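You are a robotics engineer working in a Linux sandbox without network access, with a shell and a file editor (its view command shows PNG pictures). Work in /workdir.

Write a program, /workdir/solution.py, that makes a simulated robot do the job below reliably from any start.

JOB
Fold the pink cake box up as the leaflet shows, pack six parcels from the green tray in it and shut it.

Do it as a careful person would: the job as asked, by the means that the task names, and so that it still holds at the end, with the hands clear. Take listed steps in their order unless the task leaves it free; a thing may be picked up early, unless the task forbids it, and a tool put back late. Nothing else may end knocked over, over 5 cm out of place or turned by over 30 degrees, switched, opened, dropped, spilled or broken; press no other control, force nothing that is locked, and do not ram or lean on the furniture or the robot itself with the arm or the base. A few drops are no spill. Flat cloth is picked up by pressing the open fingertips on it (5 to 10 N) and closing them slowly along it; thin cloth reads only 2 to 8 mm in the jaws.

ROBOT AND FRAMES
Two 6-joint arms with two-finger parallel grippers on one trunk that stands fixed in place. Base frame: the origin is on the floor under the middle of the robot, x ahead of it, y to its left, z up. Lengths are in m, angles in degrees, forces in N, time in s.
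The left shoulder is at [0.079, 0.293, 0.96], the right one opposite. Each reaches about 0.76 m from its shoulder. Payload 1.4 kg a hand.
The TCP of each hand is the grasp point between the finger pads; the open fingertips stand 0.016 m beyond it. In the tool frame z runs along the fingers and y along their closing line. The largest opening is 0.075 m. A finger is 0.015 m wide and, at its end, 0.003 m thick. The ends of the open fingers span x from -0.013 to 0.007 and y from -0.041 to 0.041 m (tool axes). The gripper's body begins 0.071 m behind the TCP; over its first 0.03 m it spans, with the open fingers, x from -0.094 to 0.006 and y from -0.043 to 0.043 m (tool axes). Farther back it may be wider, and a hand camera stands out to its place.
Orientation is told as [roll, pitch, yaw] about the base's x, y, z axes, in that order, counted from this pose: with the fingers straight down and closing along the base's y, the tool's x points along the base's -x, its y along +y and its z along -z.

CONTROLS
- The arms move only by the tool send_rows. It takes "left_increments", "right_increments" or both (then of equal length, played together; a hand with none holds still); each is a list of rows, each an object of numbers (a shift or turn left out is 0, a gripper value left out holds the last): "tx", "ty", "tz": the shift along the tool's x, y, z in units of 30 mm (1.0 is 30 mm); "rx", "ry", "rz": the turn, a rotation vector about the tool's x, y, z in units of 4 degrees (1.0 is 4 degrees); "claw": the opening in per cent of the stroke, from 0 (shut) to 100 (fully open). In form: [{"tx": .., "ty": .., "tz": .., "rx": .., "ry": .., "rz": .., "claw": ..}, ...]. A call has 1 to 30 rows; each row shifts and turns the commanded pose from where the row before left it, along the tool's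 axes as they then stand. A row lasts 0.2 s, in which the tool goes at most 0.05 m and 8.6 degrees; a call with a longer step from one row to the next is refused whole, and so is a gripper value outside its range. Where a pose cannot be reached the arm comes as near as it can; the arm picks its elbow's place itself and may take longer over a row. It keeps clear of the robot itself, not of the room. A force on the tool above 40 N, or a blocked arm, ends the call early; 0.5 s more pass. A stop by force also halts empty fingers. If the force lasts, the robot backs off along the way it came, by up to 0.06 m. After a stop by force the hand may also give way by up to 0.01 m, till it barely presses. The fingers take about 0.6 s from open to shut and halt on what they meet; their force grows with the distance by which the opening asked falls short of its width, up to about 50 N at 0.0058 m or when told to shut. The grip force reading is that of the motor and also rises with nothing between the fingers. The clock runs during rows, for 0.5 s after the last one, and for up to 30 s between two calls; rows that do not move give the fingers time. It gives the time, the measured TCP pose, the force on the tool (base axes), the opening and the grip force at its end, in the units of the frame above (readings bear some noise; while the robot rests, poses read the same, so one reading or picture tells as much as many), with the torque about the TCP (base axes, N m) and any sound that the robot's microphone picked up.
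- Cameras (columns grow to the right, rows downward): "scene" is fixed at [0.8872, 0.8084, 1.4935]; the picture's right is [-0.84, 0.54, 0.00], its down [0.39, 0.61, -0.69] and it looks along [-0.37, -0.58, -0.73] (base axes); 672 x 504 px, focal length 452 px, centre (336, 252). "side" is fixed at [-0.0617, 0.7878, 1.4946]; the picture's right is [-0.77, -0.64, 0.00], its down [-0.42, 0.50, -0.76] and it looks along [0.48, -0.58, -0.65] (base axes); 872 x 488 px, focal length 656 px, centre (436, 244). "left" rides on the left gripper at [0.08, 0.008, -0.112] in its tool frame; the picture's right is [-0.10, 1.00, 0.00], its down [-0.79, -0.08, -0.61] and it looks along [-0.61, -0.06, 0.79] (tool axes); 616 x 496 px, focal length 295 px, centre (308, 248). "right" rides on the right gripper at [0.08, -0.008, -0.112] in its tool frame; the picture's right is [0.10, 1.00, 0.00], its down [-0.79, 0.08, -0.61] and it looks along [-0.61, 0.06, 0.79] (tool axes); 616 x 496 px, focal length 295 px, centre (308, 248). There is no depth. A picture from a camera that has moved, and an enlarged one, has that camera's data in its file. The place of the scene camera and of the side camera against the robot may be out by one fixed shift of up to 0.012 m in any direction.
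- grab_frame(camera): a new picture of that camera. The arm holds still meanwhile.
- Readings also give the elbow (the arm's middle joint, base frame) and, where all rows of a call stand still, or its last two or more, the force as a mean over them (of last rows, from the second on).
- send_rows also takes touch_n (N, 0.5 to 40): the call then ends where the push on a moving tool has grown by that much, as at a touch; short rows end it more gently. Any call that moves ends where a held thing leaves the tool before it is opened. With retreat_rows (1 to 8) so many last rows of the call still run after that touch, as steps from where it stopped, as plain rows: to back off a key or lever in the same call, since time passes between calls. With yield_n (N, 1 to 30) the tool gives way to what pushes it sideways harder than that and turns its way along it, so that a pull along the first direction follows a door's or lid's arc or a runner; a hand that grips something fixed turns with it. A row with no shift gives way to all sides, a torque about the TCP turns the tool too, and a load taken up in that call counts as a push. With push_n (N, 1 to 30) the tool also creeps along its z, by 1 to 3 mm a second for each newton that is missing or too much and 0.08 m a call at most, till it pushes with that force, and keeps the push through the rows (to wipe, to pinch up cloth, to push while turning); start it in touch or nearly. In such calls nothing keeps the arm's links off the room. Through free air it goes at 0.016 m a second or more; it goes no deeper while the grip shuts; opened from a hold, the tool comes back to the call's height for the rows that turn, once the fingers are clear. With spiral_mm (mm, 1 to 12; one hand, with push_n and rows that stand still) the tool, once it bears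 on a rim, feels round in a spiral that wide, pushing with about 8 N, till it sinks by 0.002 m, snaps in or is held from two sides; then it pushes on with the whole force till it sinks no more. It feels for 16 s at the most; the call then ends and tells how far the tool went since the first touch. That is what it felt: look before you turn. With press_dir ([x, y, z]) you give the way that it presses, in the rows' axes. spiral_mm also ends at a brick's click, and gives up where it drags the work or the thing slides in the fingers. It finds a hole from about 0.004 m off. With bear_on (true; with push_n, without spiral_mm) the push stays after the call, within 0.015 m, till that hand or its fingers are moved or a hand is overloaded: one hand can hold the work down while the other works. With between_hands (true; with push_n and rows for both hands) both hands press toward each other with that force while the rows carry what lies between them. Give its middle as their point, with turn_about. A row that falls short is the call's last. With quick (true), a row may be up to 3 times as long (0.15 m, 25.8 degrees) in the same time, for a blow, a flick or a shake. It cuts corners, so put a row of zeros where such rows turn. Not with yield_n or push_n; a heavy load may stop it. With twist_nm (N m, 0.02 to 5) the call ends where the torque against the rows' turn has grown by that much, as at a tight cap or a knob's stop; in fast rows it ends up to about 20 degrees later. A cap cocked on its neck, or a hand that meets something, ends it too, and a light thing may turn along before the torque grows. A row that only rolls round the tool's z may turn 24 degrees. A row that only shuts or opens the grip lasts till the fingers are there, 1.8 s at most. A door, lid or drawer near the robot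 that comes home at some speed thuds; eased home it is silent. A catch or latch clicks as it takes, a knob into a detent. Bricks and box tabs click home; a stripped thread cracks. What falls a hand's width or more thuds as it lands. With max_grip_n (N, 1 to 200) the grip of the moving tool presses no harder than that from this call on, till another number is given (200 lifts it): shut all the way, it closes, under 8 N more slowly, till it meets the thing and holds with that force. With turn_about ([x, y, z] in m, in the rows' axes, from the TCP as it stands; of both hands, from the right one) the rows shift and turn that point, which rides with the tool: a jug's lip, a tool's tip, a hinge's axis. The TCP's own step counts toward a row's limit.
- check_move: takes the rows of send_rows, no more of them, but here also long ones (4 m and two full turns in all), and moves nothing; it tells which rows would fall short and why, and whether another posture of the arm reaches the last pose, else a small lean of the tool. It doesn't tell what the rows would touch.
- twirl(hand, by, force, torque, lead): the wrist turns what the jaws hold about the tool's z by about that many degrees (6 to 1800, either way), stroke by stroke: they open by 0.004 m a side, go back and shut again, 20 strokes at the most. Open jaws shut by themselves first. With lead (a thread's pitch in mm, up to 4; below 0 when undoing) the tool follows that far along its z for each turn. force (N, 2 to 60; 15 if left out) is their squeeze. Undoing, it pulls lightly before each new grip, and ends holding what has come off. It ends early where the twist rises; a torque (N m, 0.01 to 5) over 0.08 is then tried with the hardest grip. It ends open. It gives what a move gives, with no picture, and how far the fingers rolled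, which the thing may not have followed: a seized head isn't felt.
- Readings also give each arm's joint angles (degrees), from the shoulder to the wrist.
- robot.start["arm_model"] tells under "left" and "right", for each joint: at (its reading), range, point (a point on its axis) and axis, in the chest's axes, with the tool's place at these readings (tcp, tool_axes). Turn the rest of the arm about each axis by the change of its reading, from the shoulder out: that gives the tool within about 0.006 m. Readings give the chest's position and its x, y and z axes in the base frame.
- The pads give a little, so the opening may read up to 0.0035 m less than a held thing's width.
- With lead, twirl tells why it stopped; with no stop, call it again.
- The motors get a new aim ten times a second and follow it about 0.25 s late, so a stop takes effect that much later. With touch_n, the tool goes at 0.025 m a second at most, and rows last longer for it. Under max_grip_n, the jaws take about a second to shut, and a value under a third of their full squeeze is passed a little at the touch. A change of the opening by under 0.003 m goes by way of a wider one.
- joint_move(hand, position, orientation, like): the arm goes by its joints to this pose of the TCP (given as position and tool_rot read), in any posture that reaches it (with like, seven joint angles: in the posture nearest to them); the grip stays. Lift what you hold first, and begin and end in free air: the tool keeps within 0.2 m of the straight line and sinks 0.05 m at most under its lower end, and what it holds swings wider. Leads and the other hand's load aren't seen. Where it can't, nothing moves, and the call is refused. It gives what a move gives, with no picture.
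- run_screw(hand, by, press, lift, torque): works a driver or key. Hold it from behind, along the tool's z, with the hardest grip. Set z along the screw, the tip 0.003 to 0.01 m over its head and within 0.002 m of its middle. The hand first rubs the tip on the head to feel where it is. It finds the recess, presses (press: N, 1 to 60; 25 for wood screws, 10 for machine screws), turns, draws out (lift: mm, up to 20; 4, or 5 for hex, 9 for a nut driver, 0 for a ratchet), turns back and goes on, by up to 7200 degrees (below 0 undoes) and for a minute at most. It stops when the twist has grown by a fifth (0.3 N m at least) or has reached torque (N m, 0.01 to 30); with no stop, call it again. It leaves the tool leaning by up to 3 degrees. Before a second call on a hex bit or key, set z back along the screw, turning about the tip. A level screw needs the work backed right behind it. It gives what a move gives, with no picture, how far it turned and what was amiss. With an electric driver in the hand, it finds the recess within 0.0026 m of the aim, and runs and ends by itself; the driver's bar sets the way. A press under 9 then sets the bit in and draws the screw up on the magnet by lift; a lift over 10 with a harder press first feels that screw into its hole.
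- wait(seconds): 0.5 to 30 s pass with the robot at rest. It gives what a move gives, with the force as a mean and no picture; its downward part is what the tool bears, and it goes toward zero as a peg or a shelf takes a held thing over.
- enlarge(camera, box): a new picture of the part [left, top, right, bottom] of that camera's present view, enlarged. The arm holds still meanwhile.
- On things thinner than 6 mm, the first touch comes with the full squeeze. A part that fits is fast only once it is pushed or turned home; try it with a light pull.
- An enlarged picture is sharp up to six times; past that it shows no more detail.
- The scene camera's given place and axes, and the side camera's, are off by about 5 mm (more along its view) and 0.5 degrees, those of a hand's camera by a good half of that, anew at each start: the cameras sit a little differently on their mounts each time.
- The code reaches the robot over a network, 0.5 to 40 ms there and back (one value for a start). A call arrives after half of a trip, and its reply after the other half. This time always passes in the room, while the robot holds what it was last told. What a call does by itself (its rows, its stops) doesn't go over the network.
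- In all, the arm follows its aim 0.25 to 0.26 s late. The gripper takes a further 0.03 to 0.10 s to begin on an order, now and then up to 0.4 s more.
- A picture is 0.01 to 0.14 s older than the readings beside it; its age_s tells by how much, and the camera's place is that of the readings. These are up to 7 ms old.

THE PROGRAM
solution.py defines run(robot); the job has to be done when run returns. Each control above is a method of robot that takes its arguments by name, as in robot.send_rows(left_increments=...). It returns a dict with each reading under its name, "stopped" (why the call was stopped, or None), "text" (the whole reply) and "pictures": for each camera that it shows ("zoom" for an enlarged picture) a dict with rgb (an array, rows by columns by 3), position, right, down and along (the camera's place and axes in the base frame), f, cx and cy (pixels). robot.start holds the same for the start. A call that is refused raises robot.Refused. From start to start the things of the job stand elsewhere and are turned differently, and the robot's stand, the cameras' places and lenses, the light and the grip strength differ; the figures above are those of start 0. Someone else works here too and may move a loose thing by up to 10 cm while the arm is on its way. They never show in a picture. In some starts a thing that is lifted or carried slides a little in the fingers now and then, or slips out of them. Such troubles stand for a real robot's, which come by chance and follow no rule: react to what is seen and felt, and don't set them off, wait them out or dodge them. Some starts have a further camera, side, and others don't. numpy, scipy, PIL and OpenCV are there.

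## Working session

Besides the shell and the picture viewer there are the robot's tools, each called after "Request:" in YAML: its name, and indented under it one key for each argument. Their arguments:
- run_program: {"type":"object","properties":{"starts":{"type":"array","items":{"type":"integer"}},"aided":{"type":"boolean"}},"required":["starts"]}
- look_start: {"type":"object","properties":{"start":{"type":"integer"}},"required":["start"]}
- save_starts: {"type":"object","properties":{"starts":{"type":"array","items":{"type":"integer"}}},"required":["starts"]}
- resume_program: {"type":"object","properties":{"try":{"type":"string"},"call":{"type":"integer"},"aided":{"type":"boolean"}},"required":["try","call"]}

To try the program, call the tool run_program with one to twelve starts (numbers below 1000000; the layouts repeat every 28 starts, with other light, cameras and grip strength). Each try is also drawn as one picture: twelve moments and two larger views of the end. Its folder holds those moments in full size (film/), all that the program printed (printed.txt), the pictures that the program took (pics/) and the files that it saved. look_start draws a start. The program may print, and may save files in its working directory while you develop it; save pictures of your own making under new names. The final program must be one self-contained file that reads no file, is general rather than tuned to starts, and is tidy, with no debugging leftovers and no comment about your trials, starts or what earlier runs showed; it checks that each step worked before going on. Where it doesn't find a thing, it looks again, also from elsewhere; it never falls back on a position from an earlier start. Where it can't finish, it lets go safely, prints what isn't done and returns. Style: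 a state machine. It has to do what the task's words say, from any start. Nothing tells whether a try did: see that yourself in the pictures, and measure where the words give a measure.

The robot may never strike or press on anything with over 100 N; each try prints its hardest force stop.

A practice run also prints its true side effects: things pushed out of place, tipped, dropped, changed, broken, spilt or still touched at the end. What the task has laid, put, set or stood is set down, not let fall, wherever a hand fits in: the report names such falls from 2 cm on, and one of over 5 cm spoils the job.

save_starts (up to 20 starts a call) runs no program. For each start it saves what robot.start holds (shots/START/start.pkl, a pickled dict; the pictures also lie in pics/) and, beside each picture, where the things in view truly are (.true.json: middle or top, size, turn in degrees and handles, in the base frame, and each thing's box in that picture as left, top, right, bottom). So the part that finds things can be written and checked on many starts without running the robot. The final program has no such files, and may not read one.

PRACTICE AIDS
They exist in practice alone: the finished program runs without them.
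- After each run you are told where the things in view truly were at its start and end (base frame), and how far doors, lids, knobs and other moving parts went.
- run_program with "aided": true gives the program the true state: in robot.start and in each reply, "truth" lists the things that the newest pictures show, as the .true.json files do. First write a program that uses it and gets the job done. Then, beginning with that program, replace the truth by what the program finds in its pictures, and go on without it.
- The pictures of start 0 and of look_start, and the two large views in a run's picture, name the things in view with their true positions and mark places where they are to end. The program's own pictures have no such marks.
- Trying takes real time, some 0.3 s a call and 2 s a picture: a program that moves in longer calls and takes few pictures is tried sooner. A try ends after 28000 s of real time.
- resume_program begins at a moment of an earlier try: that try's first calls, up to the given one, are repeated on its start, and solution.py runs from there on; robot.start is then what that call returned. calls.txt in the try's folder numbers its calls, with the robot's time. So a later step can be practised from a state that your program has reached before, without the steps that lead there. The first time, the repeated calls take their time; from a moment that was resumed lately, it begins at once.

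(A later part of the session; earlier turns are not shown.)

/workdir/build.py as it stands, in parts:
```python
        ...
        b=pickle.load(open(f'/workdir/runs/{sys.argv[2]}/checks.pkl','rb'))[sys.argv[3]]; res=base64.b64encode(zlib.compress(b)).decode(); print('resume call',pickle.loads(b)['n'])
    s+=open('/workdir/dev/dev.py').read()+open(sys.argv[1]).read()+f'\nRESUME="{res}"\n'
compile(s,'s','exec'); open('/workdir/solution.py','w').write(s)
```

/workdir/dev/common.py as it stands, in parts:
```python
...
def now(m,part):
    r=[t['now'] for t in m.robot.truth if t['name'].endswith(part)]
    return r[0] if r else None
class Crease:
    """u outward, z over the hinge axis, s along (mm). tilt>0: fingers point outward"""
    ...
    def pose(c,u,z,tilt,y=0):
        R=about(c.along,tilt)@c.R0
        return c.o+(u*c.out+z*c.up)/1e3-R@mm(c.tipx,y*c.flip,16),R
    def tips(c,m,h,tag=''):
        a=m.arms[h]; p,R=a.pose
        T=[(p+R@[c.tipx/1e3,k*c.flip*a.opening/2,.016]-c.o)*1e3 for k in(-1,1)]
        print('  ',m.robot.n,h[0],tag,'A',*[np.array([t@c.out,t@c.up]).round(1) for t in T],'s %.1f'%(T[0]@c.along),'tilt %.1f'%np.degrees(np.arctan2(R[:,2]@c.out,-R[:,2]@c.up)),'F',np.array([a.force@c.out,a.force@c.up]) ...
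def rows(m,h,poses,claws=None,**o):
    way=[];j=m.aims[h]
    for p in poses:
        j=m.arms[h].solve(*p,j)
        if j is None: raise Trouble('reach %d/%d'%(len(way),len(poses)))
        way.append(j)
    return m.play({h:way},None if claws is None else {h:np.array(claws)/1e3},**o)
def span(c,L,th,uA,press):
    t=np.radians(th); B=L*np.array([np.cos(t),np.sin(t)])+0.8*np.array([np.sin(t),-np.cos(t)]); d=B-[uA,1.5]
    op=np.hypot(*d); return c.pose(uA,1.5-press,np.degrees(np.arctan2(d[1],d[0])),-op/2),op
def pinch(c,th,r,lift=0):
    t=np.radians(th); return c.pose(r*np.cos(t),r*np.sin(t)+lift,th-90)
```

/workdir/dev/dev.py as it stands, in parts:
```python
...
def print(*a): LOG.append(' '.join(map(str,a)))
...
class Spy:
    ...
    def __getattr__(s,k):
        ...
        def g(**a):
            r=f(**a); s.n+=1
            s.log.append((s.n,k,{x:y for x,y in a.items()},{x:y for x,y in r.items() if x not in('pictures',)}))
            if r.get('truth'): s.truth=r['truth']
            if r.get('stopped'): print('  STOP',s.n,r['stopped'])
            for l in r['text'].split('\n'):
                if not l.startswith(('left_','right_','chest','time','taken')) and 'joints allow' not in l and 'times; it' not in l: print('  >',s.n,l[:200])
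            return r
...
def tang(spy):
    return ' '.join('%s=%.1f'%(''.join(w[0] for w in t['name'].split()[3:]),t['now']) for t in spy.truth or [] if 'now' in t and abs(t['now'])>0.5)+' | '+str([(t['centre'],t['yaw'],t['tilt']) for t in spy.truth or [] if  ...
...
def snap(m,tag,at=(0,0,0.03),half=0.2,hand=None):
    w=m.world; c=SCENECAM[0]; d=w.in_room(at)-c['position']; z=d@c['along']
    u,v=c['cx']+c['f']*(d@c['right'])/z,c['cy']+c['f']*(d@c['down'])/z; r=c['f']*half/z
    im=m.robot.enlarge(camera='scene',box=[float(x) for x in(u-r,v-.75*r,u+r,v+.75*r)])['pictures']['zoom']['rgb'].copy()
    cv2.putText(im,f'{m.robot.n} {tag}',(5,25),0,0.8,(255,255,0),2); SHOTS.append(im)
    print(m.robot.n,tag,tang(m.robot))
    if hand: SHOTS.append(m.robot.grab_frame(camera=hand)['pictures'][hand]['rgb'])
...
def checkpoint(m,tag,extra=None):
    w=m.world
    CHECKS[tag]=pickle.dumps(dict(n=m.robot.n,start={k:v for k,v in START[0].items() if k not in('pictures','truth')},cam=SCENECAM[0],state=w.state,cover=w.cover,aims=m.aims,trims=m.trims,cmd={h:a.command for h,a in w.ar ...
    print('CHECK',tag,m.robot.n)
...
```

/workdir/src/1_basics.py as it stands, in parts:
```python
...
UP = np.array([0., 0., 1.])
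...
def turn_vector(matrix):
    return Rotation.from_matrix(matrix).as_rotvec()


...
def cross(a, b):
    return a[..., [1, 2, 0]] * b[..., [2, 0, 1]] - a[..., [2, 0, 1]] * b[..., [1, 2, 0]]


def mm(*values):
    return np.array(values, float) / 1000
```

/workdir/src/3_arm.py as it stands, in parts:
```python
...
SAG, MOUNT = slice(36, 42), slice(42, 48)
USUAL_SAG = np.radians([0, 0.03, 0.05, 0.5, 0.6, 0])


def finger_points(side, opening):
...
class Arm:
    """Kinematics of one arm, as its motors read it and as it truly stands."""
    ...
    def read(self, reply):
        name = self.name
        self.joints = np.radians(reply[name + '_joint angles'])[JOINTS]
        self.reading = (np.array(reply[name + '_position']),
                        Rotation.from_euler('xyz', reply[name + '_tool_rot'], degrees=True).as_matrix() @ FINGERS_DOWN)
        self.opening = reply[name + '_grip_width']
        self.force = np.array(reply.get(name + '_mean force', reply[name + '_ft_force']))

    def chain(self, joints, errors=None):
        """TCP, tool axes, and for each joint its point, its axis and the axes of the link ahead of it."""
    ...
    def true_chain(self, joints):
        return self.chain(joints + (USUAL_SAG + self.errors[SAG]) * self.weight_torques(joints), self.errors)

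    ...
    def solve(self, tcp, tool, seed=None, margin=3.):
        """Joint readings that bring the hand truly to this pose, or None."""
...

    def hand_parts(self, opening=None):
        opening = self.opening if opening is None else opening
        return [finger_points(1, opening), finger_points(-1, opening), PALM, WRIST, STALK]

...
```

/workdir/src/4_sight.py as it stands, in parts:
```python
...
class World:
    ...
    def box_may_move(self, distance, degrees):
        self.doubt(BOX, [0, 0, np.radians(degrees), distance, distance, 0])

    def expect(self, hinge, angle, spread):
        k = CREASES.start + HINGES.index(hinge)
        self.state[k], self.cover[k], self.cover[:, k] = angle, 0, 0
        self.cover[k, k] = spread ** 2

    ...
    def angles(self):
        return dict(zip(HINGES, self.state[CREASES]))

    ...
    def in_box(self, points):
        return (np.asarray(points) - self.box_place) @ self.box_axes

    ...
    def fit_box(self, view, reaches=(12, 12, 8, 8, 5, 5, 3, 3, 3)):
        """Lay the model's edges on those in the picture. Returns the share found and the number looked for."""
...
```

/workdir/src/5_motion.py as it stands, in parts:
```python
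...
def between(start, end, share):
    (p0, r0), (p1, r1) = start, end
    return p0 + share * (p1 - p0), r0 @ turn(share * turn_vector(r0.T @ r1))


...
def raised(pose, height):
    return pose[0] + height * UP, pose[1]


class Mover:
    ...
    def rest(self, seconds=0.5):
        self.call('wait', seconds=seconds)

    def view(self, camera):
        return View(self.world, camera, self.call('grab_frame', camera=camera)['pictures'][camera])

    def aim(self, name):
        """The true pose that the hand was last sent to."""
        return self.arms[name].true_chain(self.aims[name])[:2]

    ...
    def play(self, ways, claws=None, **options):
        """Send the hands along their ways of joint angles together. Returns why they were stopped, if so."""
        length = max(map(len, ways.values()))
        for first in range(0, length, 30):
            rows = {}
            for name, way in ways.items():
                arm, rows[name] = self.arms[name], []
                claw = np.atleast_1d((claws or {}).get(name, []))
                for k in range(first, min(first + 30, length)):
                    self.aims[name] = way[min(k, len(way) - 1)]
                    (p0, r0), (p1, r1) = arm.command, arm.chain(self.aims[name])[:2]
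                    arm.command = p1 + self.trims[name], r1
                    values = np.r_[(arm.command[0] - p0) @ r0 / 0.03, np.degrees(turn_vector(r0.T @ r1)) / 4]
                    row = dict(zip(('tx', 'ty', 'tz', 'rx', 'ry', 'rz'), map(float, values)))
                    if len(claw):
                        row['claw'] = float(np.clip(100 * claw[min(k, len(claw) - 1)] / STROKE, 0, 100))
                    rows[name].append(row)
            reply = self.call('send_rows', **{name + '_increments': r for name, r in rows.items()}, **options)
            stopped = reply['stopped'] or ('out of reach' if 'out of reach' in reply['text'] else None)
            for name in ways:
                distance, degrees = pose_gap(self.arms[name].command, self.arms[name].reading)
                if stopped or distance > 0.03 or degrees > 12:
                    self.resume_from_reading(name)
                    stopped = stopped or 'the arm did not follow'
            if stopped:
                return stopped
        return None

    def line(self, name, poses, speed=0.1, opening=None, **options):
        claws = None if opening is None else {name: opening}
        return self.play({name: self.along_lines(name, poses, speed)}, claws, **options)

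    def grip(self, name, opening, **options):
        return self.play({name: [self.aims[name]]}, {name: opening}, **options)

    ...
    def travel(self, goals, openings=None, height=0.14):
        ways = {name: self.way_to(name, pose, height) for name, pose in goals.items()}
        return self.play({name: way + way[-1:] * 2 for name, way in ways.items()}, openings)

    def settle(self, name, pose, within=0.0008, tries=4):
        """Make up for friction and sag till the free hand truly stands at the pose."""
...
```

View /workdir/pics/g.png

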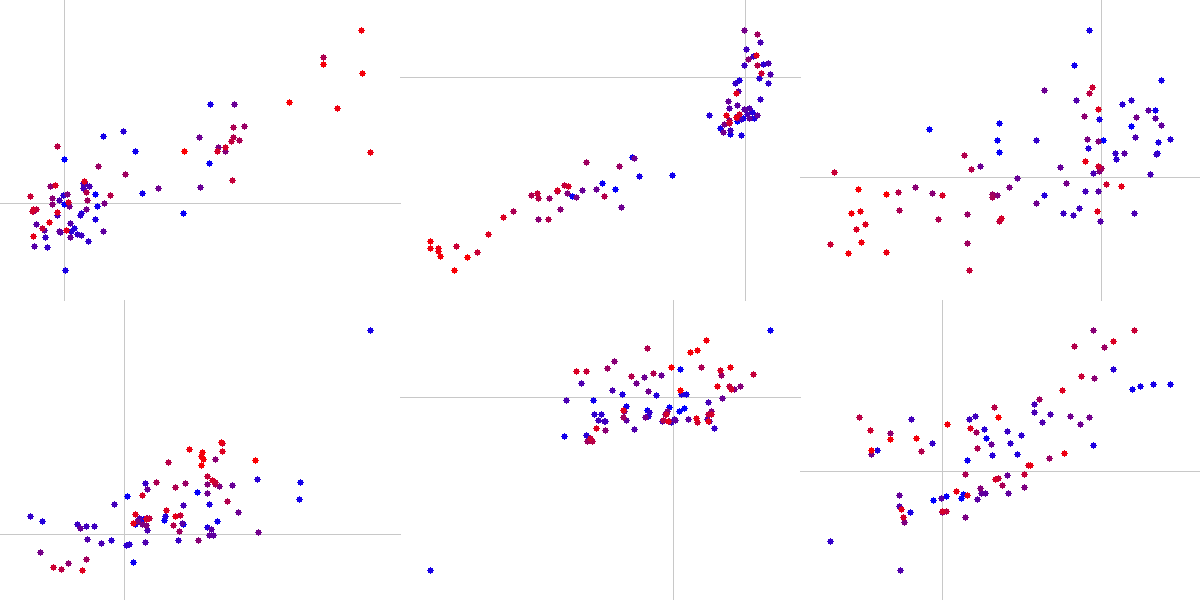

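```bash
cd /workdir; python3 - <<'E'
s=open('src/3_arm.py').read()
s=s.replace("USUAL_SAG = np.radians([0, 0.03, 0.05, 0.5, 0.6, 0])\n","USUAL_SAG = np.radians([0, 0.03, 0.05, 0.5, 0.6, 0])\nMOTOR_GIVE = np.radians([0.17, 0.17, 0.14, 2.6, 2.6, 4.5])\n")
s=s.replace("""    def hand_parts(""","""    def pushing(self, joints, force, point):
        \"\"\"Joint aims with which the soft arm, standing at these angles, pushes so at a point of the tool.\"\"\"
        tcp, tool, points, axes, _ = self.true_chain(joints)
        return joints + (MOTOR_GIVE + USUAL_SAG) * (cross(axes, tcp + tool @ point - points) @ force)

    def hand_parts(""")
open('src/3_arm.py','w').write(s)
s=open('dev/common.py').read()
s=s.replace("def rows(m,h,poses,claws=None,**o):","def rows(m,h,poses,claws=None,push=None,**o):").replace("""        way.append(j)
""","""        way.append(j if push is None else m.arms[h].pushing(j,*push[min(len(way),len(push)-1)]))
""")
s+='''
def joints(m,h):
    arm=m.arms[h]; tcp,tool,pts,ax,_=arm.chain(arm.joints); J=np.vstack([cross(ax,tcp-pts).T,ax.T]); p,R=arm.command
    e=np.linalg.solve(J,np.r_[arm.reading[0]-p,turn_vector(arm.reading[1]@R.T)])
    print('        e',np.degrees(e),'t',J.T@np.r_[arm.force,m.reply[h+'_moment']])
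'''
open('dev/common.py','w').write(s)
E
cat > dev/e7.py <<'E'
def experiment(m,extra):
    w=m.world; h='left'; L=49.05
    for name,part,uA,F,S,flip,s,pitch in (('near','left side',-19,26,10,-1,0,0),):
        c=Crease(w,name,s,pitch,flip); at=w.in_box(c.o)
        op=L-uA+6
        P=lambda z:c.pose(uA-1,1.5+z,-2.2,-op/2)
        A=lambda op,k=1:(-UP*F*k,mm(0,-flip*(op/2+1.5),16))
        m.travel({h:P(15)},{h:op/1e3},height=0.1); m.settle(h,P(6))
        rows(m,h,[P(3),P(0),P(0),P(0),P(0)],push=[A(op,k) for k in(0,.2,.6,1,1)]); c.tips(m,h,'pressed'); joints(m,h)
        p,op=span(c,L,0,uA,0)
        rows(m,h,[p]*7,[0],[A(op)],max_grip_n=S); c.tips(m,h,'shut')
        for t in range(5,50,5):
            p,op=span(c,L,t,uA,0); rows(m,h,[p,p],None,[A(op)]); c.tips(m,h,str(t))
            if t%15==0: joints(m,h)
            if t>6 and now(m,part)<t-10: break
        rows(m,h,[p,raised(p,.003)],[75],[A(op,.5),A(op,0)],max_grip_n=200); m.line(h,[(p[0]-.03*p[1][:,2]+.02*UP,p[1])]); c.tips(m,h,'released')
        checkpoint(m,name)
E
./b e7 008_start18 cal
```

```text
resume call 29
```

Request:
resume_program:
  try: "runs/008_start18"
  call: 29
  aided: true

```text
start 18: the program ran to its end; ended at 68 s after 13 calls; force stops 0; side effects: none; picture: runs/019_start18/film.png
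truly, at the start (base frame, m): pink cake box middle [0.433, 0.112, 0.721], turned 5.0 degrees; parcel middle [0.474, -0.32, 0.733], turned 89.0 degrees; pink cake box inside top [0.433, 0.114, 0.723], turned 5.0 degrees; parcel middle [0.481, -0.227, 0.733], turned 82.0 degrees; parcel middle [0.396, -0.315, 0.733], turned 84.0 degrees; parcel middle [0.403, -0.221, 0.733], turned 91.0 degrees; parcel middle [0.318, -0.309, 0.733], turned 88.0 degrees; parcel middle [0.325, -0.215, 0.733], turned 83.0 degrees; pink cake box left front ear middle [0.324, -0.01, 0.721], turned to -0.0 degrees (shut 90.0, open 0.0); pink cake box left side middle [0.315, 0.102, 0.721], turned to 0.0 degrees (shut 90.0, open 0.0); pink cake box front wall middle [0.443, 0.001, 0.721], turned to -0.0 degrees (shut 90.0, open 0.0); pink cake box wall top middle [0.445, -0.026, 0.721], turned to -0.0 degrees (shut 90.0, open 0.0); pink cake box inner wall middle [0.448, -0.054, 0.721], turned to -0.0 degrees (shut 90.0, open 0.0); pink cake box left back ear middle [0.305, 0.212, 0.721], turned to 0.0 degrees (shut 90.0, open 0.0); green tray middle [0.399, -0.268, 0.726], turned 86.0 degrees; pink cake box back wall middle [0.424, 0.223, 0.721], turned to -0.0 degrees (shut 90.0, open 0.0)
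truly, at the end (base frame, m): pink cake box middle [0.432, 0.112, 0.721], turned 5.0 degrees; parcel middle [0.474, -0.32, 0.733], turned 89.0 degrees; pink cake box inside top [0.432, 0.114, 0.723], turned 5.0 degrees; parcel middle [0.481, -0.227, 0.733], turned 82.0 degrees; parcel middle [0.396, -0.315, 0.733], turned 84.0 degrees; parcel middle [0.403, -0.221, 0.733], turned 91.0 degrees; parcel middle [0.318, -0.309, 0.733], turned 88.0 degrees; parcel middle [0.325, -0.215, 0.733], turned 83.0 degrees; pink cake box left side middle [0.314, 0.102, 0.722], turned to 1.2 degrees (shut 90.0, open 0.0); pink cake box left front ear middle [0.323, -0.01, 0.722], turned to 0.0 degrees (shut 90.0, open 0.0); pink cake box left back ear middle [0.305, 0.212, 0.722], turned to 0.1 degrees (shut 90.0, open 0.0); pink cake box front wall middle [0.442, 0.001, 0.722], turned to 0.0 degrees (shut 90.0, open 0.0); pink cake box back wall middle [0.423, 0.223, 0.722], turned to 0.1 degrees (shut 90.0, open 0.0); pink cake box wall top middle [0.444, -0.027, 0.722], turned to -0.0 degrees (shut 90.0, open 0.0); pink cake box inner wall middle [0.446, -0.054, 0.722], turned to -0.0 degrees (shut 90.0, open 0.0); pink cake box right side middle [0.551, 0.122, 0.722], turned to 0.0 degrees (shut 90.0, open 0.0)
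truly, parts that move: pink cake box left front ear turns from 90 (shut) to 0 (open) degrees: -0 at the start, -0 to -0 on the way, 0 at the end; pink cake box left side turns from 90 (shut) to 0 (open) degrees: 0 at the start, 0 to 15.1 on the way, 1.2 at the end; pink cake box front wall turns from 90 (shut) to 0 (open) degrees: -0 at the start, -0 to -0 on the way, 0 at the end; pink cake box wall top turns from 90 (shut) to 0 (open) degrees: -0 at the start, -0 to -0 on the way, -0 at the end; pink cake box inner wall turns from 90 (shut) to 0 (open) degrees: -0 at the start, -0 to -0 on the way, -0 at the end; pink cake box left back ear turns from 90 (shut) to 0 (open) degrees: 0 at the start, 0 to 0.1 on the way, 0.1 at the end; pink cake box back wall turns from 90 (shut) to 0 (open) degrees: -0 at the start, -0 to 0.1 on the way, 0.1 at the end; pink cake box left lid wing turns from 90 (shut) to 0 (open) degrees: 0 at the start, 0 to 0 on the way, 0 at the end
```

```bash
cd /workdir; ./p
```

```text
/workdir/runs/019_start18
   35 l pressed A [-16.7  -0.8] [58.2 -2.5] s 2.2 tilt -1.3 F [ 2.4 26.4] w 0.0749 0.1  
        e [ 0.17 -1.5  -0.36  0.69  5.08 -0.2 ] t [ 0.92 -8.53 -4.04  0.17  1.18 -0.04]
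   36 l shut A [-16.9  -0.6] [51.1 -2.2] s 2.5 tilt -1.4 F [ 3.6 27.7] w 0.068 8.0  
   37 l 5 A [-17.3  -0.8] [50.6  1.5] s 2.5 tilt 1.9 F [ 4.3 27.3] w 0.068 8.0 ls=5.0 
   38 l 10 A [-17.7  -0.3] [49.7  5.9] s 1.7 tilt 5.2 F [ 3.1 27.2] w 0.0677 5.9 ls=9.9 
   39 l 15 A [-18.2  -0.2] [48.3 10.2] s 1.3 tilt 8.8 F [ 3.  29.5] w 0.0673 8.6 ls=15.1 
        e [ 0.32 -1.56 -0.32  2.86  3.65  0.93] t [  1.49 -10.06  -4.65   0.73   0.47   0.11]
   40 l 20 A [-16.3  -0. ] [33.9 10.1] s 0.6 tilt 11.4 F [-0.8 24. ] w 0.0512 0.0 ls=1.1 
   42 l released A [-30.3  46.3] [42.8 62.5] s -3.5 tilt 12.5 F [ 0.3 -0.8] w 0.0749 0.0 ls=1.2 
CHECK near 42
```

```bash
cd /workdir; python3 - <<'E'
s=open('dev/e7.py').read()
s=s.replace("-19,26,10","-20,28,18").replace("op=L-uA+6","op=L-uA+5")
a=s.index("        for t in range(5,50,5)"); b=s.index("        rows(m,h,[p,raised")
s=s[:a]+"""        for tt in ((3,7,12,17,22,27),(32,37,42,47)):
            SS=[span(c,L,t,uA+t/12,0) for t in tt]; p,op=SS[-1]; rows(m,h,[x[0] for x in SS],None,[A(x[1]) for x in SS]); c.tips(m,h,str(tt[-1])); joints(m,h)
"""+s[b:]
open('dev/e7.py','w').write(s)
s=open('src/3_arm.py').read()
s=s.replace("[0.17, 0.17, 0.14, 2.6, 2.6, 4.5]","[0.17, 0.17, 0.14, 3.3, 3.3, 4.5]")
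open('src/3_arm.py','w').write(s)
E
./b e7 008_start18 cal
```

```text
resume call 29
```

Request:
resume_program:
  try: "runs/008_start18"
  call: 29
  aided: true

```text
start 18: the program ran to its end; ended at 63 s after 8 calls; force stops 0; side effects: none; picture: runs/020_start18/film.png
truly, at the start (base frame, m): pink cake box middle [0.433, 0.112, 0.721], turned 5.0 degrees; parcel middle [0.474, -0.32, 0.733], turned 89.0 degrees; pink cake box inside top [0.433, 0.114, 0.723], turned 5.0 degrees; parcel middle [0.481, -0.227, 0.733], turned 82.0 degrees; parcel middle [0.396, -0.315, 0.733], turned 84.0 degrees; parcel middle [0.403, -0.221, 0.733], turned 91.0 degrees; parcel middle [0.318, -0.309, 0.733], turned 88.0 degrees; parcel middle [0.325, -0.215, 0.733], turned 83.0 degrees; pink cake box left front ear middle [0.324, -0.01, 0.721], turned to -0.0 degrees (shut 90.0, open 0.0); pink cake box left side middle [0.315, 0.102, 0.721], turned to 0.0 degrees (shut 90.0, open 0.0); pink cake box front wall middle [0.443, 0.001, 0.721], turned to -0.0 degrees (shut 90.0, open 0.0); pink cake box wall top middle [0.445, -0.026, 0.721], turned to -0.0 degrees (shut 90.0, open 0.0); pink cake box inner wall middle [0.448, -0.054, 0.721], turned to -0.0 degrees (shut 90.0, open 0.0); pink cake box left back ear middle [0.305, 0.212, 0.721], turned to 0.0 degrees (shut 90.0, open 0.0); green tray middle [0.399, -0.268, 0.726], turned 86.0 degrees; pink cake box back wall middle [0.424, 0.223, 0.721], turned to -0.0 degrees (shut 90.0, open 0.0)
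truly, at the end (base frame, m): pink cake box middle [0.454, 0.109, 0.721], turned 7.0 degrees; parcel middle [0.474, -0.32, 0.733], turned 89.0 degrees; pink cake box inside top [0.454, 0.111, 0.723], turned 7.0 degrees; parcel middle [0.481, -0.227, 0.733], turned 82.0 degrees; parcel middle [0.396, -0.315, 0.733], turned 84.0 degrees; parcel middle [0.403, -0.221, 0.733], turned 91.0 degrees; parcel middle [0.318, -0.309, 0.733], turned 88.0 degrees; parcel middle [0.325, -0.215, 0.733], turned 83.0 degrees; pink cake box left side middle [0.337, 0.094, 0.73], turned to 20.1 degrees (shut 90.0, open 0.0); pink cake box left front ear middle [0.352, -0.018, 0.73], turned to 0.0 degrees (shut 90.0, open 0.0); pink cake box left back ear middle [0.323, 0.204, 0.73], turned to 0.1 degrees (shut 90.0, open 0.0); pink cake box front wall middle [0.468, -0.001, 0.722], turned to 0.1 degrees (shut 90.0, open 0.0); pink cake box back wall middle [0.44, 0.219, 0.722], turned to 0.0 degrees (shut 90.0, open 0.0); pink cake box wall top middle [0.472, -0.029, 0.722], turned to 0.0 degrees (shut 90.0, open 0.0); pink cake box inner wall middle [0.476, -0.056, 0.722], turned to 0.0 degrees (shut 90.0, open 0.0); pink cake box right side middle [0.572, 0.124, 0.722], turned to 0.0 degrees (shut 90.0, open 0.0)
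truly, parts that move: pink cake box left front ear turns from 90 (shut) to 0 (open) degrees: -0 at the start, -0 to -0 on the way, 0 at the end; pink cake box left side turns from 90 (shut) to 0 (open) degrees: 0 at the start, 0 to 50 on the way, 20.1 at the end; pink cake box front wall turns from 90 (shut) to 0 (open) degrees: -0 at the start, -0 to 0.1 on the way, 0.1 at the end; pink cake box wall top turns from 90 (shut) to 0 (open) degrees: -0 at the start, -0 to -0 on the way, 0 at the end; pink cake box inner wall turns from 90 (shut) to 0 (open) degrees: -0 at the start, -0 to -0 on the way, 0 at the end; pink cake box left back ear turns from 90 (shut) to 0 (open) degrees: 0 at the start, 0 to 0.1 on the way, 0.1 at the end; pink cake box back wall turns from 90 (shut) to 0 (open) degrees: -0 at the start, -0 to 0.1 on the way, 0 at the end; pink cake box left lid wing turns from 90 (shut) to 0 (open) degrees: 0 at the start, 0 to 0 on the way, 0 at the end
```

```bash
cd /workdir; ./p
```

```text
/workdir/runs/020_start18
   32 l pressed A [-15.2  -3.6] [59.7 -4.6] s 4.1 tilt -0.8 F [ 1.3 29.3] w 0.0749 0.2  
        e [ 0.11 -1.31 -0.37  0.67  6.34 -0.49] t [ 0.22 -9.32 -4.23  0.31  1.55 -0.02]
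   33 l shut A [-15.7  -2.8] [52.6 -4.1] s 3.9 tilt -1.1 F [ 2.2 29.2] w 0.0683 14.9  
   34 l 27 A [-18.3  -1.7] [44.6 18.3] s 1.8 tilt 17.7 F [ 3. 31.] w 0.066 14.7 ls=28.1 
        e [ 0.19 -1.64 -0.18  6.4   2.45  1.67] t [  1.29 -10.28  -3.9    1.97   0.12   0.28]
   35 l 47 A [-19.6  -1.5] [31.2 31.8] s 0.6 tilt 33.2 F [-3.  30.7] w 0.0607 8.0 ls=50.0 
        e [-0.  0.  0.  0.  0. -0.] t [ -0.15 -11.1   -4.3    2.79  -0.13   0.51]
   37 l released A [-62.1   8.1] [ 4.4 42. ] s -17.9 tilt 27.5 F [-0.2 -3.3] w 0.0749 0.0 ls=20.1 
CHECK near 37
```

```bash
cd /workdir
sed -i 's/if stopped or distance > 0.03 or degrees > 12:/if stopped or distance > 0.09 or degrees > 28:/' src/5_motion.py
sed -i 's/\[0.17, 0.17, 0.14, 3.3, 3.3, 4.5\]/[0.17, 0.17, 0.14, 3.0, 3.0, 4.5]/' src/3_arm.py
cat >> dev/common.py <<'E'
def lift(m,h,c,L,top,F=27,S=18):
    uA=L-69.; op=74
    P=lambda z:c.pose(uA-1,1.5+z,-2.0,-op/2)
    A=lambda op,k=1:(-UP*F*k,mm(c.tipx,-c.flip*(op/2+1.5),16))
    m.travel({h:P(15)},{h:op/1e3},height=0.1); m.settle(h,P(6))
    rows(m,h,[P(3),P(0),P(-1),P(-1),P(0),P(0),P(0)],push=[A(op,k) for k in(0,0,0,.2,.6,1,1)]); c.tips(m,h,'pressed')
    p,op=span(c,L,0,uA,0)
    rows(m,h,[p]*6,[0],[A(op)],max_grip_n=S); c.tips(m,h,'shut')
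    SS=[span(c,L,t,uA+t/20,0) for t in [3]+list(np.linspace(7,top,int((top-7)/5)+1))]; p,op=SS[-1]; rows(m,h,[x[0] for x in SS],None,[A(x[1]) for x in SS]); c.tips(m,h,'top')
    p=p[0]+p[1]@mm(0,c.flip*(74-op)/2,0),p[1]
    rows(m,h,[p]*5+[raised(p,.005)],[74],[A(74,k) for k in(1,1,.7,.35,0)],max_grip_n=200); c.tips(m,h,'open'); m.line(h,[raised(p,.04)]); c.tips(m,h,'released')
def take(m,h,c,L,a,lean,r=25,op=44):
    th=90-lean; t=np.radians(a); d=np.array([np.cos(np.radians(th)),np.sin(np.radians(th))])
    G=lambda back:c.pose(L*np.cos(t)+6+back*d[0]-(L*np.sin(t)-3)*d[0]/d[1],3+back*d[1],-lean,op/2)
    m.line(h,[raised(G(45),.02),G(35),G(0),G(0)],opening=op/1e3); c.tips(m,h,'around')
    e=pinch(c,th,r); g=G(0)
    rows(m,h,[between(g,e,k) for k in np.linspace(0,1,8)[1:]]+[e]*3,list(np.linspace(op,0,8)[1:])); c.tips(m,h,'pinched')
def swing(m,h,c,th,goal,r=25):
    rows(m,h,[pinch(c,x,r) for x in np.linspace(th,goal,int(abs(goal-th)/5)+2)]+[pinch(c,goal,r)],[0]); c.tips(m,h,'swung %d'%goal)
E
cat > dev/e8.py <<'E'
def experiment(m,extra):
    w=m.world; h='left'; L=49.05
    c=Crease(w,'near',0,0,-1); at=w.in_box(c.o)
    lift(m,h,c,L,47); checkpoint(m,'lifted'); snap(m,'lifted',at,.13)
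    a=now(m,'left side'); take(m,h,c,L,a,35); snap(m,'pinched',at,.13); th=55
    for goal in (70,90,105,120):
        swing(m,h,c,th,goal); snap(m,str(goal),at,.13)
        m.grip(h,.06); c.tips(m,h,'open'); m.rest(3); c.tips(m,h,'3s')
        th=now(m,'left side'); m.line(h,[pinch(c,th,25)]*2); 
        if th>83: break
        m.grip(h,0)
    m.line(h,[raised(m.aim(h),.05)]); snap(m,'gone',at,.13); checkpoint(m,'near')
E
./b e8 008_start18 cal
```

```text
resume call 29
```

Request:
resume_program:
  try: "runs/008_start18"
  call: 29
  aided: true

```text
start 18: the program ran to its end; ended at 78 s after 17 calls; force stops 0; side effects: none; picture: runs/021_start18/film.png
truly, at the start (base frame, m): pink cake box middle [0.433, 0.112, 0.721], turned 5.0 degrees; parcel middle [0.474, -0.32, 0.733], turned 89.0 degrees; pink cake box inside top [0.433, 0.114, 0.723], turned 5.0 degrees; parcel middle [0.481, -0.227, 0.733], turned 82.0 degrees; parcel middle [0.396, -0.315, 0.733], turned 84.0 degrees; parcel middle [0.403, -0.221, 0.733], turned 91.0 degrees; parcel middle [0.318, -0.309, 0.733], turned 88.0 degrees; parcel middle [0.325, -0.215, 0.733], turned 83.0 degrees; pink cake box left front ear middle [0.324, -0.01, 0.721], turned to -0.0 degrees (shut 90.0, open 0.0); pink cake box left side middle [0.315, 0.102, 0.721], turned to 0.0 degrees (shut 90.0, open 0.0); pink cake box front wall middle [0.443, 0.001, 0.721], turned to -0.0 degrees (shut 90.0, open 0.0); pink cake box wall top middle [0.445, -0.026, 0.721], turned to -0.0 degrees (shut 90.0, open 0.0); pink cake box inner wall middle [0.448, -0.054, 0.721], turned to -0.0 degrees (shut 90.0, open 0.0); pink cake box left back ear middle [0.305, 0.212, 0.721], turned to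 0.0 degrees (shut 90.0, open 0.0); green tray middle [0.399, -0.268, 0.726], turned 86.0 degrees; pink cake box back wall middle [0.424, 0.223, 0.721], turned to -0.0 degrees (shut 90.0, open 0.0)
truly, at the end (base frame, m): pink cake box middle [0.431, 0.113, 0.721], turned 5.0 degrees; parcel middle [0.474, -0.32, 0.733], turned 89.0 degrees; pink cake box inside top [0.431, 0.115, 0.723], turned 5.0 degrees; parcel middle [0.481, -0.227, 0.733], turned 82.0 degrees; parcel middle [0.396, -0.315, 0.733], turned 84.0 degrees; parcel middle [0.403, -0.221, 0.733], turned 91.0 degrees; parcel middle [0.318, -0.309, 0.733], turned 88.0 degrees; parcel middle [0.325, -0.215, 0.733], turned 83.0 degrees; pink cake box left side middle [0.312, 0.103, 0.722], turned to 0.5 degrees (shut 90.0, open 0.0); pink cake box left front ear middle [0.321, -0.009, 0.722], turned to 0.0 degrees (shut 90.0, open 0.0); pink cake box left back ear middle [0.303, 0.214, 0.722], turned to 0.1 degrees (shut 90.0, open 0.0); pink cake box front wall middle [0.44, 0.002, 0.722], turned to 0.0 degrees (shut 90.0, open 0.0); pink cake box back wall middle [0.422, 0.224, 0.722], turned to 0.0 degrees (shut 90.0, open 0.0); pink cake box wall top middle [0.442, -0.026, 0.722], turned to -0.0 degrees (shut 90.0, open 0.0); pink cake box inner wall middle [0.444, -0.053, 0.722], turned to -0.0 degrees (shut 90.0, open 0.0); pink cake box right side middle [0.55, 0.122, 0.722], turned to 0.0 degrees (shut 90.0, open 0.0)
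truly, parts that move: pink cake box left front ear turns from 90 (shut) to 0 (open) degrees: -0 at the start, -0 to -0 on the way, 0 at the end; pink cake box left side turns from 90 (shut) to 0 (open) degrees: 0 at the start, 0 to 0.5 on the way, 0.5 at the end; pink cake box front wall turns from 90 (shut) to 0 (open) degrees: -0 at the start, -0 to -0 on the way, 0 at the end; pink cake box wall top turns from 90 (shut) to 0 (open) degrees: -0 at the start, -0 to -0 on the way, -0 at the end; pink cake box inner wall turns from 90 (shut) to 0 (open) degrees: -0 at the start, -0 to -0 on the way, -0 at the end; pink cake box left back ear turns from 90 (shut) to 0 (open) degrees: 0 at the start, 0 to 0.1 on the way, 0.1 at the end; pink cake box back wall turns from 90 (shut) to 0 (open) degrees: -0 at the start, -0 to 0.1 on the way, 0 at the end; pink cake box left lid wing turns from 90 (shut) to 0 (open) degrees: 0 at the start, 0 to 0 on the way, 0 at the end
```

```bash
cd /workdir; ./p
```

```text
/workdir/runs/021_start18
   34 l pressed A [-15.9  -2.6] [59.  -3.1] s 3.1 tilt -0.4 F [ 3.8 29.4] w 0.0749 0.1  
   35 l shut A [-16.1  -2.4] [52.2 -3.5] s 2.9 tilt -0.9 F [ 2.  29.2] w 0.0683 15.1  
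   36 l top A [-19.5  -0.2] [14.3 19.8] s -3.6 tilt 30.6 F [-6.4 29.2] w 0.0393 0.0  
   37 l open A [-17.8   5.2] [44.  46.2] s -1.9 tilt 33.6 F [-5.7  1. ] w 0.0742 0.1  
   38 l released A [-19.9  37. ] [42.4 77.3] s -4.8 tilt 32.9 F [-0.6 -1.3] w 0.0742 0.0  
CHECK lifted 38
39 lifted  | [([0.431, 0.113, 0.721], 5.0, 0)]
   40 l around A [21.5 28.2] [58.1  2.9] s 2.1 tilt -34.6 F [1.2 2.2] w 0.0446 0.1  
   41 l pinched A [12.5 20.6] [12.5 20.6] s -1.8 tilt -35.4 F [1.1 1.3] w 0.0 40.1  
42 pinched  | [([0.431, 0.113, 0.721], 5.0, 0)]
   43 l swung 70 A [ 6. 22.] [ 6. 22.] s -0.1 tilt -20.7 F [ 0.7 -1.8] w 0.0 39.8  
44 70  | [([0.431, 0.113, 0.721], 5.0, 0)]
   45 l open A [-21.3  32.5] [34.3 11.7] s 0.6 tilt -20.5 F [-0.3 -2.1] w 0.0594 0.1  
   46 l 3s A [-21.4  32.6] [34.2 11.8] s 0.5 tilt -20.5 F [-0.5 -2.1] w 0.0594 0.1  
~~~^^^^^^^^^^^^^^^^^^^^^^
  File "solution.py", line 659, in line
    return self.play({name: self.along_lines(name, poses, speed)}, claws, **options)
                            ~~~~~~~~~~~~~~~~^^^^^^^^^^^^^^^^^^^^
  File "solution.py", line 615, in along_lines
    raise Trouble(f'the {name} hand cannot reach {np.round(end[0], 3)}')
<run_path>.Trouble: the left hand cannot reach [0.29 0.1  0.72]
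```

```bash
cd /workdir; python3 - <<'E'
s=open('dev/common.py').read()
a=s.index("def lift("); b=s.index("def take(")
s=s[:a]+'''def lift(m,h,c,L,top,F=27,S=18):
    uA=L-69.; op=74
    P=lambda z:c.pose(uA-1,1.5+z,-3.5,-op/2)
    A=lambda op,k=1,b=0:(-UP*F*k,mm(c.tipx,-c.flip*(op/2+1.5)*(1-2*b),16))
    m.travel({h:P(15)},{h:op/1e3},height=0.1); m.settle(h,P(7))
    rows(m,h,[P(4),P(1),P(0),P(0),P(0),P(0),P(0)],push=[A(op,k,.3) for k in(0,0,0,.2,.6,1,1)]); c.tips(m,h,'pressed')
    op=L-uA; p=c.pose(uA,1.5,-3.5,-op/2)
    rows(m,h,[p]*6,[0],[A(op,1,.25)],max_grip_n=S); c.tips(m,h,'shut')
    SS=[span(c,L,t,uA+t/20,0) for t in [0,3]+list(np.linspace(7,top,int((top-7)/5)+1))]; p,op=SS[-1]; rows(m,h,[x[0] for x in SS],None,[A(x[1]) for x in SS]); c.tips(m,h,'top')
    ok=m.reply[h+'_finger_force']>3
    p=p[0]+p[1]@mm(0,c.flip*(74-op)/2,0),p[1]
    rows(m,h,[p]*5+[raised(p,.005)],[74],[A(74,k) for k in(1,1,.7,.35,0)],max_grip_n=200); c.tips(m,h,'open'); m.line(h,[raised(p,.04)]); c.tips(m,h,'released')
    return ok
'''+s[b:]
open('dev/common.py','w').write(s)
s=open('dev/e8.py').read()
s=s.replace("lift(m,h,c,L,47);","assert lift(m,h,c,L,47) or lift(m,h,c,L,47);")
open('dev/e8.py','w').write(s)
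E
./b e8 008_start18 cal
```

```text
resume call 29
```

Request:
resume_program:
  try: "runs/008_start18"
  call: 29
  aided: true

```text
start 18: the program ran to its end; ended at 95 s after 28 calls; force stops 2, the hardest at 48 N; side effects: none; picture: runs/022_start18/film.png
truly, at the start (base frame, m): pink cake box middle [0.433, 0.112, 0.721], turned 5.0 degrees; parcel middle [0.474, -0.32, 0.733], turned 89.0 degrees; pink cake box inside top [0.433, 0.114, 0.723], turned 5.0 degrees; parcel middle [0.481, -0.227, 0.733], turned 82.0 degrees; parcel middle [0.396, -0.315, 0.733], turned 84.0 degrees; parcel middle [0.403, -0.221, 0.733], turned 91.0 degrees; parcel middle [0.318, -0.309, 0.733], turned 88.0 degrees; parcel middle [0.325, -0.215, 0.733], turned 83.0 degrees; pink cake box left front ear middle [0.324, -0.01, 0.721], turned to -0.0 degrees (shut 90.0, open 0.0); pink cake box left side middle [0.315, 0.102, 0.721], turned to 0.0 degrees (shut 90.0, open 0.0); pink cake box front wall middle [0.443, 0.001, 0.721], turned to -0.0 degrees (shut 90.0, open 0.0); pink cake box wall top middle [0.445, -0.026, 0.721], turned to -0.0 degrees (shut 90.0, open 0.0); pink cake box inner wall middle [0.448, -0.054, 0.721], turned to -0.0 degrees (shut 90.0, open 0.0); pink cake box left back ear middle [0.305, 0.212, 0.721], turned to 0.0 degrees (shut 90.0, open 0.0); green tray middle [0.399, -0.268, 0.726], turned 86.0 degrees; pink cake box back wall middle [0.424, 0.223, 0.721], turned to -0.0 degrees (shut 90.0, open 0.0)
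truly, at the end (base frame, m): pink cake box middle [0.463, 0.118, 0.722], turned 7.0 degrees; parcel middle [0.474, -0.32, 0.733], turned 89.0 degrees; pink cake box inside top [0.462, 0.119, 0.723], turned 7.0 degrees; parcel middle [0.481, -0.227, 0.733], turned 82.0 degrees; parcel middle [0.396, -0.315, 0.733], turned 84.0 degrees; parcel middle [0.403, -0.221, 0.733], turned 91.0 degrees; parcel middle [0.318, -0.309, 0.733], turned 88.0 degrees; parcel middle [0.325, -0.215, 0.733], turned 83.0 degrees; pink cake box left side middle [0.347, 0.103, 0.732], turned to 24.3 degrees (shut 90.0, open 0.0); pink cake box left back ear middle [0.333, 0.213, 0.732], turned to 0.1 degrees (shut 90.0, open 0.0); pink cake box left front ear middle [0.361, -0.009, 0.732], turned to 0.0 degrees (shut 90.0, open 0.0); pink cake box back wall middle [0.449, 0.228, 0.722], turned to -0.0 degrees (shut 90.0, open 0.0); pink cake box front wall middle [0.477, 0.007, 0.722], turned to 0.0 degrees (shut 90.0, open 0.0); pink cake box wall top middle [0.48, -0.02, 0.722], turned to -0.0 degrees (shut 90.0, open 0.0); pink cake box left lid wing middle [0.327, 0.323, 0.722], turned to 0.1 degrees (shut 90.0, open 0.0); pink cake box inner wall middle [0.484, -0.048, 0.722], turned to -0.0 degrees (shut 90.0, open 0.0)
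truly, parts that move: pink cake box left front ear turns from 90 (shut) to 0 (open) degrees: -0 at the start, -0 to -0 on the way, 0 at the end; pink cake box left side turns from 90 (shut) to 0 (open) degrees: 0 at the start, 0 to 55.5 on the way, 24.3 at the end; pink cake box front wall turns from 90 (shut) to 0 (open) degrees: -0 at the start, -0 to 0.1 on the way, 0 at the end; pink cake box wall top turns from 90 (shut) to 0 (open) degrees: -0 at the start, -0 to -0 on the way, -0 at the end; pink cake box inner wall turns from 90 (shut) to 0 (open) degrees: -0 at the start, -0 to -0 on the way, -0 at the end; pink cake box left back ear turns from 90 (shut) to 0 (open) degrees: 0 at the start, 0 to 0.1 on the way, 0.1 at the end; pink cake box back wall turns from 90 (shut) to 0 (open) degrees: -0 at the start, -0 to 0.1 on the way, -0 at the end; pink cake box left lid wing turns from 90 (shut) to 0 (open) degrees: 0 at the start, 0 to 0.1 on the way, 0.1 at the end
```

```bash
cd /workdir; ./p
```

```text
/workdir/runs/022_start18
   32 l pressed A [-15.   -2.5] [59.5 -4.4] s 3.9 tilt -1.5 F [-1.8 30.3] w 0.0746 0.2  
  STOP 33 stopped in row 3 (left hand): the force on the tool passed its limit at 40 N (the readings are from after the stop); the commanded pose is now the measured one
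  > 33 stops so far: 1, the hardest at 40 N
  > 33 stopped in row 3 (left hand): the force on the tool passed its limit at 40 N (the readings are from after the stop); the commanded pose is now the measured one
   33 l shut A [-15.4   2.2] [53.5 -0.5] s 1.3 tilt -2.3 F [ 1.6 31.5] w 0.069 2.7  
  > 34 stops so far: 1, the hardest at 40 N
   34 l top A [-17.2  -5. ] [39.7 32.8] s 2.3 tilt 33.6 F [-1.6 33.2] w 0.0683 0.0 ls=1.6 
  > 35 stops so far: 1, the hardest at 40 N
   35 l open A [-15.8   3.8] [45.9 45. ] s 1.1 tilt 33.7 F [0.8 4.8] w 0.0742 0.1 ls=1.4 
  > 36 stops so far: 1, the hardest at 40 N
   36 l released A [-15.2  31.7] [46.4 73.1] s 1.8 tilt 33.9 F [-0.3 -1.6] w 0.0742 0.1 ls=1.4 
  > 37 stops so far: 1, the hardest at 40 N
  > 38 stops so far: 1, the hardest at 40 N
  > 39 stops so far: 1, the hardest at 40 N
  > 40 stops so far: 1, the hardest at 40 N
  > 41 stops so far: 1, the hardest at 40 N
  > 42 stops so far: 1, the hardest at 40 N
   42 l pressed A [-16.5  -1.3] [57.4 -3.3] s 2.7 tilt -1.6 F [-2.  31.2] w 0.0739 0.1 ls=1.3 
  > 43 stops so far: 1, the hardest at 40 N
   43 l shut A [-16.1  -2.2] [56.7 -3.9] s 3.3 tilt -1.4 F [ 4.4 29.3] w 0.0729 15.0 ls=1.3 
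  > 44 stops so far: 1, the hardest at 40 N
   44 l top A [-18.   -0.6] [33.3 34.2] s 0.6 tilt 34.2 F [-2.  29.5] w 0.062 6.6 ls=55.5 
  > 45 stops so far: 1, the hardest at 40 N
   45 l open A [-14.7   5.5] [45.8 47.3] s 0.4 tilt 34.6 F [-1.2  0.6] w 0.0736 0.1 ls=23.5 
  > 46 stops so far: 1, the hardest at 40 N
   46 l released A [-20.2  35.2] [41.1 76.4] s -1.9 tilt 34.0 F [-1.1 -1.7] w 0.0739 0.0 ls=23.5 
CHECK lifted 46
47 lifted ls=23.5 | [([0.428, 0.115, 0.721], 5.0, 0)]
  > 48 stops so far: 1, the hardest at 40 N
   48 l around A [ 3.1 27.7] [39.5  3.2] s 4.3 tilt -34.0 F [0.8 1.7] w 0.0439 0.1 ls=23.5 
  > 49 stops so far: 1, the hardest at 40 N
   49 l pinched A [10.9 21.2] [16.9 17.1] s 2.5 tilt -34.4 F [0.8 0. ] w 0.0073 8.8 ls=28.2 
50 pinched ls=28.2 | [([0.453, 0.119, 0.721], 7.0, 0)]
  > 51 stops so far: 1, the hardest at 40 N
   51 l swung 70 A [-1.3 26.5] [ 5.8 23.8] s -1.1 tilt -21.0 F [0.2 0.7] w 0.0076 9.2 ls=38.8 
52 70 ls=38.8 | [([0.463, 0.118, 0.722], 7.0, 0)]
  > 53 stops so far: 1, the hardest at 40 N
   53 l open A [-22.   34.2] [34.2 13.9] s 0.3 tilt -19.9 F [0.2 0.4] w 0.0597 0.0 ls=24.3 
  > 54 stops so far: 1, the hardest at 40 N
   54 l 3s A [-21.9  34.1] [34.3 13.8] s 0.4 tilt -19.9 F [-0.1  0. ] w 0.0597 0.0 ls=24.3 
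  STOP 55 stopped in row 5 (left hand): the force on the tool passed its limit at 48 N (the readings are from after the stop); the commanded pose is now the measured one
  > 55 left hand out of reach, approached as far as the arm can: row 5 (row 5: the arm would meet the robot's body; short by 0.005 m and 6.0 degrees)
  > 55 stops so far: 2, the hardest at 48 N
  > 55 stopped in row 5 (left hand): the force on the tool passed its limit at 48 N (the readings are from after the stop); the commanded pose is now the measured one
  > 56 stops so far: 2, the hardest at 48 N
le "solution.py", line 584, in call
    reply = getattr(self.robot, control)(**arguments)
  File "solution.py", line 708, in g
    r=f(**a); s.n+=1
           ~~~~~~~~~~~~^^
Refused: row 1 steps farther than a row can; nothing moved
```

```bash
cd /workdir
python3 - <<'E'
s=open('dev/dev.py').read()
s=s.replace("if not l.startswith(('left_',","if not l.startswith(('stop','left_',").replace("r['stopped'])\n","r['stopped'][:90])\n")
open('dev/dev.py','w').write(s)
s=open('dev/common.py').read()
a=s.index("def take("); b=s.index("def swing(")
s=s[:a]+'''def take(m,h,c,L,a,lean,op=44):
    th=90-lean; d=np.array([np.cos(np.radians(th)),np.sin(np.radians(th))]); n=np.array([d[1],-d[0]])
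    E=lambda a:L*np.array([np.cos(np.radians(a)),np.sin(np.radians(a))])+1.5*np.array([np.sin(np.radians(a)),-np.cos(np.radians(a))])
    depth=min(30,(E(a)[1]-3.5)/d[1])
    G=lambda a,op,off=0,back=0:c.pose(*(E(a)+off*n+(back-depth)*d),-lean,op/2)
    W=lambda a:3/np.cos(np.radians(th-a))+depth*np.tan(np.radians(th-a))
    m.line(h,[raised(G(a,op,6,45),.02),G(a,op,6,35),G(a,op,3),G(a,op,3)],opening=op/1e3); c.tips(m,h,'around')
    ws=np.linspace(op,W(a)+1,4)[1:]
    rows(m,h,[G(a,x,1) for x in ws]+[G(a,ws[-1],1)],list(ws)); c.tips(m,h,'touch')
    ws=np.linspace(ws[-1],0,max(2,int(ws[-1]/3.2)+1))[1:]; aa=np.linspace(a,th,50)
    P=[G(np.interp(x+2,W(aa)[::-1],aa[::-1]),max(3,x+2)) for x in ws]
    rows(m,h,P+P[-1:]*2,list(ws)); c.tips(m,h,'pinched')
    return L-depth
'''+s[b:]
s=s.replace("F=27","F=23")
open('dev/common.py','w').write(s)
E
cat > dev/e8.py <<'E'
def experiment(m,extra):
    w=m.world; h='left'; L=49.05
    m.rest(); w.box_may_move(.005,2); w.expect('near',now(m,'left side'),3); print(w.fit_box(m.view(h)),w.box_place,w.angles['near'])
    c=Crease(w,'near',0,0,-1); at=w.in_box(c.o)
    for goal,hold in ((90,0),(90,10),(110,0),(122,0),(122,30)):
        a=now(m,'left side'); lean=min(38,90-a); r=take(m,h,c,L,a,lean); th=90-lean
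        swing(m,h,c,th,goal,r)
        if hold: m.rest(hold); c.tips(m,h,'held')
        snap(m,str(goal),at,.13)
        swing(m,h,c,goal,max(55,goal-45),r)
        m.grip(h,.06); c.tips(m,h,'open'); m.line(h,[raised(m.aim(h),.04)])
        t=[t for t in m.robot.truth if t['name']=='pink cake box'][0]; print(t['centre'],t['yaw'],tang(m.robot))
        w.box_may_move(.005,2); w.expect('near',now(m,'left side'),3); print(w.fit_box(m.view(h)),w.box_place,w.angles['near']); c=Crease(w,'near',0,0,-1)
    checkpoint(m,'near')
E
./b e8 022_start18 lifted
```

```text
resume call 46
```

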